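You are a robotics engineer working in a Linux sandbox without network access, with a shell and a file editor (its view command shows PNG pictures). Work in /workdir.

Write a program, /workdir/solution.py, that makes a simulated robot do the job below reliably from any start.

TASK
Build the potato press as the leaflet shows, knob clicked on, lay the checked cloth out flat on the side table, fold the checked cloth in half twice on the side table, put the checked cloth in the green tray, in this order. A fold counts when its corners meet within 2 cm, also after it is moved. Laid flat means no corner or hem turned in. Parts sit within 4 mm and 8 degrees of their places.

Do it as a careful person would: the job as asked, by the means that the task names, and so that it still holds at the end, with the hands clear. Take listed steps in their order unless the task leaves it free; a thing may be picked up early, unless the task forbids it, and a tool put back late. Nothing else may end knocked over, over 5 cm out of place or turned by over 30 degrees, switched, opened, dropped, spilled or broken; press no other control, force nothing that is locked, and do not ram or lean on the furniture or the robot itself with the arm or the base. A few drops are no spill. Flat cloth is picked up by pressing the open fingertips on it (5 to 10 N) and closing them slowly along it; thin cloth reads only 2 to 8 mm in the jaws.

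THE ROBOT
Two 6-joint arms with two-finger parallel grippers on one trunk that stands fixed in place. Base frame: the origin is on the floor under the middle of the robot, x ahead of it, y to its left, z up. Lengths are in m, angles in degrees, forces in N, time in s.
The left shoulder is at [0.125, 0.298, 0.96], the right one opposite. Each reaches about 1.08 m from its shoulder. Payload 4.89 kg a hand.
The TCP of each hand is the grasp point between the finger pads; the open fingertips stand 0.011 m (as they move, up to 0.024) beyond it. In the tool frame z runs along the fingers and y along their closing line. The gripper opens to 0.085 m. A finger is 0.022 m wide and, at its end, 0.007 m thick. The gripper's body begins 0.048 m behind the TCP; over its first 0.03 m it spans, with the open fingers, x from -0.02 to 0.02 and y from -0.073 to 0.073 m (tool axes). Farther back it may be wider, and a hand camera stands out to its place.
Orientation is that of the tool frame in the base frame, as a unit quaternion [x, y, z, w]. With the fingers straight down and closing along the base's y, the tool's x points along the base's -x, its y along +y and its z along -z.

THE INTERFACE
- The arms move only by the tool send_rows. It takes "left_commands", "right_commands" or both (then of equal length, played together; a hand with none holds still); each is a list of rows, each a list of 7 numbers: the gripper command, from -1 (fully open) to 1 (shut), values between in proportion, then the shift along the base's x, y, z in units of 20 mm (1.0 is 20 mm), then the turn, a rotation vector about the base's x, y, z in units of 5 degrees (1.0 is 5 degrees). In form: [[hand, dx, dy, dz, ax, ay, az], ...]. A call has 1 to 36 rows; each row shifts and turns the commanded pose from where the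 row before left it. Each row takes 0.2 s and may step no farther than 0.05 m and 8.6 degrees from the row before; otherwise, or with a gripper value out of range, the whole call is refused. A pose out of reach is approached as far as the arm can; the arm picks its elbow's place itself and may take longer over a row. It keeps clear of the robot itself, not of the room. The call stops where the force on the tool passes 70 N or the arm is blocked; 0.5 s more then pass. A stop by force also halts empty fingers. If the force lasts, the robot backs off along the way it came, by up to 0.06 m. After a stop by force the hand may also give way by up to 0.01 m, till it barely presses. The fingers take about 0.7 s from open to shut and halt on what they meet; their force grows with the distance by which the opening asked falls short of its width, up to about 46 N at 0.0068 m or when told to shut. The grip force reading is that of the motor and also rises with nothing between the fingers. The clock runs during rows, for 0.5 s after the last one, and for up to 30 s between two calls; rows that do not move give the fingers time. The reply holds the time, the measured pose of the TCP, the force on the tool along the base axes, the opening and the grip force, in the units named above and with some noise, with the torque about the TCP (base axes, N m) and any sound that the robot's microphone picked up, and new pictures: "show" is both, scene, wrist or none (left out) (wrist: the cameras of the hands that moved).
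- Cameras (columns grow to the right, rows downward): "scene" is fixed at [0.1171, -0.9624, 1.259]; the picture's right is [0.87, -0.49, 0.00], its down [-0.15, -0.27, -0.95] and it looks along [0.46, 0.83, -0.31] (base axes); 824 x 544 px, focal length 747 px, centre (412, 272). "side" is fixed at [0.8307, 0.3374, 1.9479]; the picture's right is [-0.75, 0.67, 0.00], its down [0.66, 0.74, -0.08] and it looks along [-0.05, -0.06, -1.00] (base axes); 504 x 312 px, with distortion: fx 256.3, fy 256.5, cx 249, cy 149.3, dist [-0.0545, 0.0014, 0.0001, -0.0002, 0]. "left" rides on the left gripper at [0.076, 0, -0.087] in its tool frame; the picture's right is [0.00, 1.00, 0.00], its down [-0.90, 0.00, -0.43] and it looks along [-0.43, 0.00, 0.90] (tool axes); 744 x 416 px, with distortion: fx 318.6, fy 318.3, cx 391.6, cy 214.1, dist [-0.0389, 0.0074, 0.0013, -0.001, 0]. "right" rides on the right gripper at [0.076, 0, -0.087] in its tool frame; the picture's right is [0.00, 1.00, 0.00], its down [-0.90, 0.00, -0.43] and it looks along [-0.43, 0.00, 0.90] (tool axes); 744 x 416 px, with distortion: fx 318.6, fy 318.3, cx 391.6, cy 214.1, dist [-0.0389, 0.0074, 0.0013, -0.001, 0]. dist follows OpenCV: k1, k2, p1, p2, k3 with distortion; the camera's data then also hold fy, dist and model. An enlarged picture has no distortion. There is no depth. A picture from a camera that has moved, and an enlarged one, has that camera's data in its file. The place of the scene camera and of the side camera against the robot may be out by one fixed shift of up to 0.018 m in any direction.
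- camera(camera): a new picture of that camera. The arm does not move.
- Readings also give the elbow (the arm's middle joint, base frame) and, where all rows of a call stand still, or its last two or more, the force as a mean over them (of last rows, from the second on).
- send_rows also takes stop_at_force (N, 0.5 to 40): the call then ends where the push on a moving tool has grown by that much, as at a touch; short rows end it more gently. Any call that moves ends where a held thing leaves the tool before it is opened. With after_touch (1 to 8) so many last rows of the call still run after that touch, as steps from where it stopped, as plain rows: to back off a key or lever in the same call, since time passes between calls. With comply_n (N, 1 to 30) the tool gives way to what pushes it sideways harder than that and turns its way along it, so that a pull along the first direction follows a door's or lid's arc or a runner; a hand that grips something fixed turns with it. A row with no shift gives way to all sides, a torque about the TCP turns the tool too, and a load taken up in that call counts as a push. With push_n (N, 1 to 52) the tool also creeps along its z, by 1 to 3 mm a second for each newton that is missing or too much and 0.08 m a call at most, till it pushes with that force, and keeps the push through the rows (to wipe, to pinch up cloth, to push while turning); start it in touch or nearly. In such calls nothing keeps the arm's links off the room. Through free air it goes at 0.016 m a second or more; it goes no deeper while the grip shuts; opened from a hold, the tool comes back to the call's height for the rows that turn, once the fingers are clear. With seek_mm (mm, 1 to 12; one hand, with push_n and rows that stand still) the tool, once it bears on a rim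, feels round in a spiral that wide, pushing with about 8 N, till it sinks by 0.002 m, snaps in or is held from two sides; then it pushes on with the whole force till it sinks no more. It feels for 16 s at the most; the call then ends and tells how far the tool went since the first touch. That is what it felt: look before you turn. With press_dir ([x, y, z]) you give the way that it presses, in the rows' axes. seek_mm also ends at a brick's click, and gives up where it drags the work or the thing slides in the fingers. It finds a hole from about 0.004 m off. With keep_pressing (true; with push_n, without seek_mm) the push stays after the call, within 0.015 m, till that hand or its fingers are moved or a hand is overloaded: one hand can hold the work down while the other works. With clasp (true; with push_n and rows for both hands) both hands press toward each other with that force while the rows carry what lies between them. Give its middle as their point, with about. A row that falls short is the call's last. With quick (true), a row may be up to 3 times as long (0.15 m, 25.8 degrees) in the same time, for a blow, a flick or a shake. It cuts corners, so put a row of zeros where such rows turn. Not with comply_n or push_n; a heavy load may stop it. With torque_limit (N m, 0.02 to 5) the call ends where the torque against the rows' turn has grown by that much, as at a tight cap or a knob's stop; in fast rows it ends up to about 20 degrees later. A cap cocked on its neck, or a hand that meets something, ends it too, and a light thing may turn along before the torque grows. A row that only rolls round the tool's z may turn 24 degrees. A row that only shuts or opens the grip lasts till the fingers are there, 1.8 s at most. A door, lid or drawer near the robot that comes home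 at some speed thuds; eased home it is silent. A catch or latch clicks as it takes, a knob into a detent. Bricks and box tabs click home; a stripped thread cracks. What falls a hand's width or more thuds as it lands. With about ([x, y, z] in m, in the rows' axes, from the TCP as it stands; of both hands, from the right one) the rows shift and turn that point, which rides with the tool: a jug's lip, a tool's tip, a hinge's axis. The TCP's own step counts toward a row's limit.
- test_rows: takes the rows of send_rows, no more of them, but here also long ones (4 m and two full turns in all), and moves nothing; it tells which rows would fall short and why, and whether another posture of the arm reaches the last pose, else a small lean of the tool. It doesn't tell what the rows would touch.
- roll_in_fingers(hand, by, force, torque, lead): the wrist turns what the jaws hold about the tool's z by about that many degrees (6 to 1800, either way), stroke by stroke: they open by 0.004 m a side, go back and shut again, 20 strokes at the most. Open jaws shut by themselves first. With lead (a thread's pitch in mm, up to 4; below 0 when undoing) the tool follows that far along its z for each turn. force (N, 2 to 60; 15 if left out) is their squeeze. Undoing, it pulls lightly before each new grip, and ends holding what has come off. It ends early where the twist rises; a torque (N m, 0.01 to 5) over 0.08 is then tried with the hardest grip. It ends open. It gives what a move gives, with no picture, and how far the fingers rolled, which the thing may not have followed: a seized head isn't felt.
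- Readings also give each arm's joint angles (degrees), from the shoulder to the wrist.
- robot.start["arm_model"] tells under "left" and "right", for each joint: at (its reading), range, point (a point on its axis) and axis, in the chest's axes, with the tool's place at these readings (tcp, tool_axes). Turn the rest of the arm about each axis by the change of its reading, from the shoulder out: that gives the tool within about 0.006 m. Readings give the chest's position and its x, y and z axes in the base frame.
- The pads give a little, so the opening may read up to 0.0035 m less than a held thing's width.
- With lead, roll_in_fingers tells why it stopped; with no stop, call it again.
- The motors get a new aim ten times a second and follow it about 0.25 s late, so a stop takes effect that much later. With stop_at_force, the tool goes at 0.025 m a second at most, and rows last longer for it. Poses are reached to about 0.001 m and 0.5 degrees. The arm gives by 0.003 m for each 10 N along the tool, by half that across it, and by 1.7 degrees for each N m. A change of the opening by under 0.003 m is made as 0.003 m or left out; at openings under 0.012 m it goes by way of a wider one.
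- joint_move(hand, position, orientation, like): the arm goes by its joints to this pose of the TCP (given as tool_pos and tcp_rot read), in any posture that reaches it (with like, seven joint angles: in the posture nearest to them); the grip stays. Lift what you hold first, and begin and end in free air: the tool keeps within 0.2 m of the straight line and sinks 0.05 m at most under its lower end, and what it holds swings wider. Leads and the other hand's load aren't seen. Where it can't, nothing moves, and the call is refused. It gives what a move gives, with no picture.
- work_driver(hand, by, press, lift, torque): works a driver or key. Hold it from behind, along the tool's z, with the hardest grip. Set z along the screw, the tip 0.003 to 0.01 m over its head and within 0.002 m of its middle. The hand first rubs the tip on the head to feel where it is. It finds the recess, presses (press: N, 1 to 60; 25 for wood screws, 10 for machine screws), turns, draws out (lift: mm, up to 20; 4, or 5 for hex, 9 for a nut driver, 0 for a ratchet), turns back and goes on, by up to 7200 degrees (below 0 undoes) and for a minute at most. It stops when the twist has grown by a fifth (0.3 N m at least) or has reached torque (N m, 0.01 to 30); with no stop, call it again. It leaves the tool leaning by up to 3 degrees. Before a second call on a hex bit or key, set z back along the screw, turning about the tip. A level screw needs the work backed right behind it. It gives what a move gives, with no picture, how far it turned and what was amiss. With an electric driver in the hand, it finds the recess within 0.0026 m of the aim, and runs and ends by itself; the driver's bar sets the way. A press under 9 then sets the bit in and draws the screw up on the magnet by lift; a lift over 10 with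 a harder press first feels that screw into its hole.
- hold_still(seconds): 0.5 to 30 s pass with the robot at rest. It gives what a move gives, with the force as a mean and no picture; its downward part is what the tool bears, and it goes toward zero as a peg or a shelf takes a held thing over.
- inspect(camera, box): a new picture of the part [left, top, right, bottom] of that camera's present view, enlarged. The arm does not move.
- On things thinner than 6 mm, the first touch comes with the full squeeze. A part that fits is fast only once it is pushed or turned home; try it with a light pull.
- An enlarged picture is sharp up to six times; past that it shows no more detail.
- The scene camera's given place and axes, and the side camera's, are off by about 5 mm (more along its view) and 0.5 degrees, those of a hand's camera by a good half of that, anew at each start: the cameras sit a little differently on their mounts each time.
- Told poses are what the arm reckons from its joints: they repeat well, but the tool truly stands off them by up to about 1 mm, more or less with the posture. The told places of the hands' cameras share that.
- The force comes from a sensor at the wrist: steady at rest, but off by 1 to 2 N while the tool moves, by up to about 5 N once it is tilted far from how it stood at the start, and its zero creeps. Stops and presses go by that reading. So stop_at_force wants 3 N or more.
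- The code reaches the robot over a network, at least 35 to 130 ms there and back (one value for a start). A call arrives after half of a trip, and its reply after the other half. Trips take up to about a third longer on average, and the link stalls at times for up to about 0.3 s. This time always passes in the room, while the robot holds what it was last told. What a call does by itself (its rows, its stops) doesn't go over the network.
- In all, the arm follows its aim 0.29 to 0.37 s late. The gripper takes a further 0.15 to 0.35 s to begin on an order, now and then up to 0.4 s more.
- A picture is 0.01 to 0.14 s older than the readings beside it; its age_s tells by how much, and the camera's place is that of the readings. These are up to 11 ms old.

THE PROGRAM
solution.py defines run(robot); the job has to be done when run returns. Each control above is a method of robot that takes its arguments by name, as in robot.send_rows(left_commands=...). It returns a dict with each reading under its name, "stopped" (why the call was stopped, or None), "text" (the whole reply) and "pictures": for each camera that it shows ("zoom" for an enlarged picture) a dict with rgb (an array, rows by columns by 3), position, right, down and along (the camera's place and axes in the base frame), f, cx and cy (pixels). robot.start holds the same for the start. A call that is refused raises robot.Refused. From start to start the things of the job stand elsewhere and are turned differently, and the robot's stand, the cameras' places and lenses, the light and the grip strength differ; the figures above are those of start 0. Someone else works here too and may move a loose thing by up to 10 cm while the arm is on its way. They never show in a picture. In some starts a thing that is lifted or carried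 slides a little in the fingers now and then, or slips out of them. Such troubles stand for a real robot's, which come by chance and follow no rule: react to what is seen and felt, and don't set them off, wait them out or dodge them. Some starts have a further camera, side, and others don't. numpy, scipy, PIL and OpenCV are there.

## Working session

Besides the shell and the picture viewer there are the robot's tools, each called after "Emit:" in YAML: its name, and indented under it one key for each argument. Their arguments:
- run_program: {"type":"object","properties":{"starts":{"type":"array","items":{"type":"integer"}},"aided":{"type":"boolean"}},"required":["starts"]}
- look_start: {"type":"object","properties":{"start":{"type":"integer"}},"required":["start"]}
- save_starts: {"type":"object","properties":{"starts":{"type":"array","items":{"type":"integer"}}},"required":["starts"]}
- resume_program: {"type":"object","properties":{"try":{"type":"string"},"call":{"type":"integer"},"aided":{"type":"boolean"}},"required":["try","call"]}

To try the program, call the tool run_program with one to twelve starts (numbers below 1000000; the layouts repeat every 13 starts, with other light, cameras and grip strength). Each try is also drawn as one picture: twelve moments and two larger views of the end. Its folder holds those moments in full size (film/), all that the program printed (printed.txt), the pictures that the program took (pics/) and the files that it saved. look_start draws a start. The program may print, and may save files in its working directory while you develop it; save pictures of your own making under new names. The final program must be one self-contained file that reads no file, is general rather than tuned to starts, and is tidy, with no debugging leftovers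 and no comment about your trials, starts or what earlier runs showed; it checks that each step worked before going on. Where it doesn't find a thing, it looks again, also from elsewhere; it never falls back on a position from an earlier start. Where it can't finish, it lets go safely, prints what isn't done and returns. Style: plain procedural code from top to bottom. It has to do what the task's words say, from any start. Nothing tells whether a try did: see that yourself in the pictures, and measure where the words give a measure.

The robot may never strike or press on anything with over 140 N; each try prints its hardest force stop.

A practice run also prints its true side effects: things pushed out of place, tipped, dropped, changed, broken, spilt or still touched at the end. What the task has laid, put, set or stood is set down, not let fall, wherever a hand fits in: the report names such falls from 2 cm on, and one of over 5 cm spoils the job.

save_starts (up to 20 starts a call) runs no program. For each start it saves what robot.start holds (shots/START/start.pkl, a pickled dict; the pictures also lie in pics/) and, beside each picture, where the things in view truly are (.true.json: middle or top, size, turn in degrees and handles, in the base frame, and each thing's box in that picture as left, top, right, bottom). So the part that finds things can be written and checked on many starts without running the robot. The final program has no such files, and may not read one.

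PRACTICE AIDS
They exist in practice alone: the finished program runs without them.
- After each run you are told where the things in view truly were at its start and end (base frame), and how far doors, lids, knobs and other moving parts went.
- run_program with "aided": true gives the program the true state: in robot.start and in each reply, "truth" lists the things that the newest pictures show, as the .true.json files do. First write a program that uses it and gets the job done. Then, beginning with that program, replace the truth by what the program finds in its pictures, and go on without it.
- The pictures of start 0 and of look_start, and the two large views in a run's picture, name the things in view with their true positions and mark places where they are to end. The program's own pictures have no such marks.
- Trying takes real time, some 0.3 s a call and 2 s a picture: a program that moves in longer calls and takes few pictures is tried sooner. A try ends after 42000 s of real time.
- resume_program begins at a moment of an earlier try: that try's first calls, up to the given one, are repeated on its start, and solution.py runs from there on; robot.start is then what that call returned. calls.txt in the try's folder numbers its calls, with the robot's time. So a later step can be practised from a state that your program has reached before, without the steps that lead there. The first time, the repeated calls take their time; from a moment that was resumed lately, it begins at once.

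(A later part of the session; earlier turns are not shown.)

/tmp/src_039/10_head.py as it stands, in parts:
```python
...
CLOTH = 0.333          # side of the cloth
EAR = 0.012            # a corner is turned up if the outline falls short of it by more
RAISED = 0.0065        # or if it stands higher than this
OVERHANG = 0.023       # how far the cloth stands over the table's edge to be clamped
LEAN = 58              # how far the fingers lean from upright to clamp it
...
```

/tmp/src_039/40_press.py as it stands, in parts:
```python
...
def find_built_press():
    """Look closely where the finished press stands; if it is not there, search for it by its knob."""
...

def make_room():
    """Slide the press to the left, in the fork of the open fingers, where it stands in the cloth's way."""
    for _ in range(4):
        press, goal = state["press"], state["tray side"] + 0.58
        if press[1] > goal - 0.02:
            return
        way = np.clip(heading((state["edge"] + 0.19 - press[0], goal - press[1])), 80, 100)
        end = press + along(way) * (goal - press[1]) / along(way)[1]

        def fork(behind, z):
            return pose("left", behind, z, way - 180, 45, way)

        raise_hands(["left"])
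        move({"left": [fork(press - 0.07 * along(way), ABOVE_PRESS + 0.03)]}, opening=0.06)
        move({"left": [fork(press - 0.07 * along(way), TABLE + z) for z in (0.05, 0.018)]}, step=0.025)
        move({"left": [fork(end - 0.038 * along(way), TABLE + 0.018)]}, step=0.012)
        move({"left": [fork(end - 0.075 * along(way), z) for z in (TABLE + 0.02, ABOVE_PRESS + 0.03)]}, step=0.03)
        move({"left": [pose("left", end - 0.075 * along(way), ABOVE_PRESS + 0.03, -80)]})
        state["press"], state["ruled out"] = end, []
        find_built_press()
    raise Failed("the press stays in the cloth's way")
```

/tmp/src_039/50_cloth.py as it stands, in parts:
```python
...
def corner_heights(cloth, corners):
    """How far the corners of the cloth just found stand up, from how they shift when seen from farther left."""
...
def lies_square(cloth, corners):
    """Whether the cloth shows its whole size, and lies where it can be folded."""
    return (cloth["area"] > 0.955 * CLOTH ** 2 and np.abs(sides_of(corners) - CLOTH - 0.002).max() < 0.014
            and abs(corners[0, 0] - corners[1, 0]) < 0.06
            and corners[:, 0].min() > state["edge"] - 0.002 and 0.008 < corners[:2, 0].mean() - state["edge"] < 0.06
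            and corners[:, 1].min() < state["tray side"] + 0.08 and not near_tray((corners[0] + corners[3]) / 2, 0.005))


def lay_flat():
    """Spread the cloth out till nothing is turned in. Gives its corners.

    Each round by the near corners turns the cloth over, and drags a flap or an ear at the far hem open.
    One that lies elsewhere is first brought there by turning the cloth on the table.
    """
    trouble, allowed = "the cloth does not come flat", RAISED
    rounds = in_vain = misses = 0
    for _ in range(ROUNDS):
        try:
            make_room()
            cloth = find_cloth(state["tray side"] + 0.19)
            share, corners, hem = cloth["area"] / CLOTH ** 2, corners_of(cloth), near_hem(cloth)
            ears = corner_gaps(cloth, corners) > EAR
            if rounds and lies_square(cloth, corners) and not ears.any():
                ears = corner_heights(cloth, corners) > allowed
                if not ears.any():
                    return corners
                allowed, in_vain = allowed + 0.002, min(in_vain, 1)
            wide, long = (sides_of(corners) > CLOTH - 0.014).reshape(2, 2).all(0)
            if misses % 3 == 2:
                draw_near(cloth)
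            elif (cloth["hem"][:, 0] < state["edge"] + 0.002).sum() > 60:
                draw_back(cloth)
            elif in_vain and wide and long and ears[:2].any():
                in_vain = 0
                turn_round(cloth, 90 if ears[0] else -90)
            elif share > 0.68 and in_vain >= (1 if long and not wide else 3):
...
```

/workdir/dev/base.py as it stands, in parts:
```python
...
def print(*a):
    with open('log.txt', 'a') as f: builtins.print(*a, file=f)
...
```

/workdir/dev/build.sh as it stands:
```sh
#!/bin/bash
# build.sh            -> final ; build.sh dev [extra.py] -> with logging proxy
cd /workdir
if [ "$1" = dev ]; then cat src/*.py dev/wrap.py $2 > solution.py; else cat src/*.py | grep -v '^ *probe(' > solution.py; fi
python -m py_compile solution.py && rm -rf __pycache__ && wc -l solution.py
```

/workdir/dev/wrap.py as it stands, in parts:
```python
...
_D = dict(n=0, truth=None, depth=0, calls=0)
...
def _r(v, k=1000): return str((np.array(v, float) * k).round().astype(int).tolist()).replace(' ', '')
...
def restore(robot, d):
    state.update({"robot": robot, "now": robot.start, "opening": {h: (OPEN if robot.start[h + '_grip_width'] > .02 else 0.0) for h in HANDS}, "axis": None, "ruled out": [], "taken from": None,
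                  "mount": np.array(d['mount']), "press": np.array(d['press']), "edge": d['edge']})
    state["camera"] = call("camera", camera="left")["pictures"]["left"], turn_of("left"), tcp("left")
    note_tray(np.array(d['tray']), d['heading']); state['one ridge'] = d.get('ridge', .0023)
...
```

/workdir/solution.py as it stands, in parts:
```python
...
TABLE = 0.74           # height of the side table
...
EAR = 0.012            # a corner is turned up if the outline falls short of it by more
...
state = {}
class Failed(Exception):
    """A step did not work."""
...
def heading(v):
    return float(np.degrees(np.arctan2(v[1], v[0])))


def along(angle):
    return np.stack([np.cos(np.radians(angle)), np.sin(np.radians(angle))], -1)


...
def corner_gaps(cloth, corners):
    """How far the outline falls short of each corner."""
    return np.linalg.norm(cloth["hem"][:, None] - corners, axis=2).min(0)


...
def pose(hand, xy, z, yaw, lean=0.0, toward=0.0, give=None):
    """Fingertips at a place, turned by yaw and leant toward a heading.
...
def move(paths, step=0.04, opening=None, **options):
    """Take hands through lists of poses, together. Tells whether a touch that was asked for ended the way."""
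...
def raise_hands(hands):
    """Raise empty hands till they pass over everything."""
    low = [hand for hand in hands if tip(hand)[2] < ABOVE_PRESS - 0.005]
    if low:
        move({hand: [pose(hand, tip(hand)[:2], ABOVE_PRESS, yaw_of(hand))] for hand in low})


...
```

```bash
cd /workdir && sed -n '93,112p' runs/039_start173/calls.txt | tr '\n' ';'; cat > dev/x_slide.py <<'E'


def _offsets(tag):
    T = {t['name']: t for t in _D['truth'] or []}
    b = np.array(T['press beaker']['centre'][:2])
    print(tag, _r(b), *[_r(np.array(T[k]['centre'][:2]) - b) for k in ('press sieve', 'guide lid', 'press knob') if k in T])
PROBES = {}
def experiment(robot):
    restore(robot, {'mount': [0.00086, 0.00138, -0.00695, 0.00378, 0.00169, -0.00065], 'edge': 0.5939, 'press': [0.765, 0.409], 'tray': [0.889, -0.061], 'heading': 83})
    find_built_press(); _offsets('before')
    make_room(); _offsets('after')
E
grep -n "step=0.012" src/40_press.py; dev/build.sh dev dev/x_slide.py && sed -i 's/TABLE + 0.018)\]}, step=0.012)/TABLE + 0.018)]}, step=0.005)/' solution.py && grep -n "0.038 \* along" solution.py
```

```text
93 131.3 s inspect;94 134.3 s send_rows;95 134.4 s camera;96 138.0 s send_rows;97 140.3 s send_rows;98 145.7 s send_rows;99 148.0 s send_rows;100 150.0 s send_rows;101 151.6 s send_rows;102 151.7 s inspect;103 154.6 s send_rows;104 154.7 s camera;105 156.6 s send_rows;106 156.7 s inspect;107 158.6 s send_rows;108 160.3 s send_rows;109 162.3 s send_rows;110 171.6 s send_rows;111 172.8 s send_rows;112 173.7 s send_rows;278:        move({"left": [fork(end - 0.038 * along(way), TABLE + 0.018)]}, step=0.012)
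1392 solution.py
816:        move({"left": [fork(end - 0.038 * along(way), TABLE + 0.018)]}, step=0.005)
```

Emit:
resume_program:
  try: "039_start173"
  call: 95
  aided: true

```text
start 173: the program ran to its end; ended at 160 s after 11 calls; force stops 0; side effects: none; picture: runs/040_start173/film.png
truly, at the start (base frame, m): press beaker middle [0.765, 0.409, 0.777], turned 36.0 degrees; press sieve middle [0.895, 0.639, 0.775], turned -49.0 degrees; press plunger middle [0.773, 0.607, 0.789], turned 90.0 degrees; guide lid middle [0.663, 0.625, 0.751], turned -162.0 degrees; press knob middle [0.652, 0.451, 0.755], turned 24.0 degrees; checked cloth middle [0.819, 0.183, 0.76], its own corners [[0.744, 0.226, 0.741], [0.78, 0.135, 0.741], [0.916, 0.113, 0.741], [0.9, 0.333, 0.741]], 31% lying open; side table top [0.895, 0.2, 0.74], turned -90.0 degrees; cloth tray top [0.889, -0.061, 0.744], turned -97.0 degrees
truly, at the end (base frame, m): press beaker middle [0.786, 0.642, 0.777], turned 33.0 degrees; press sieve middle [0.787, 0.639, 0.805], turned -101.0 degrees; press plunger middle [0.787, 0.639, 0.822], turned 68.0 degrees; guide lid middle [0.787, 0.638, 0.845], turned 162.0 degrees; press knob middle [0.787, 0.639, 0.873], turned -13.0 degrees; checked cloth middle [0.819, 0.183, 0.76], its own corners [[0.744, 0.226, 0.741], [0.78, 0.135, 0.741], [0.916, 0.113, 0.741], [0.9, 0.333, 0.741]], 31% lying open; side table top [0.895, 0.2, 0.74], turned -90.0 degrees; cloth tray top [0.889, -0.061, 0.744], turned -97.0 degrees; potato press leaflet middle [1.084, 0.605, 0.873], turned -90.0 degrees
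truly, parts that move: door lever turns from 0 (shut) to 40 (open) degrees: -0 at the start, -0 to -0 on the way, -0 at the end
before [765,409] [1,0] [2,0] [2,0]
after [786,642] [1,-3] [1,-4] [1,-3]
```

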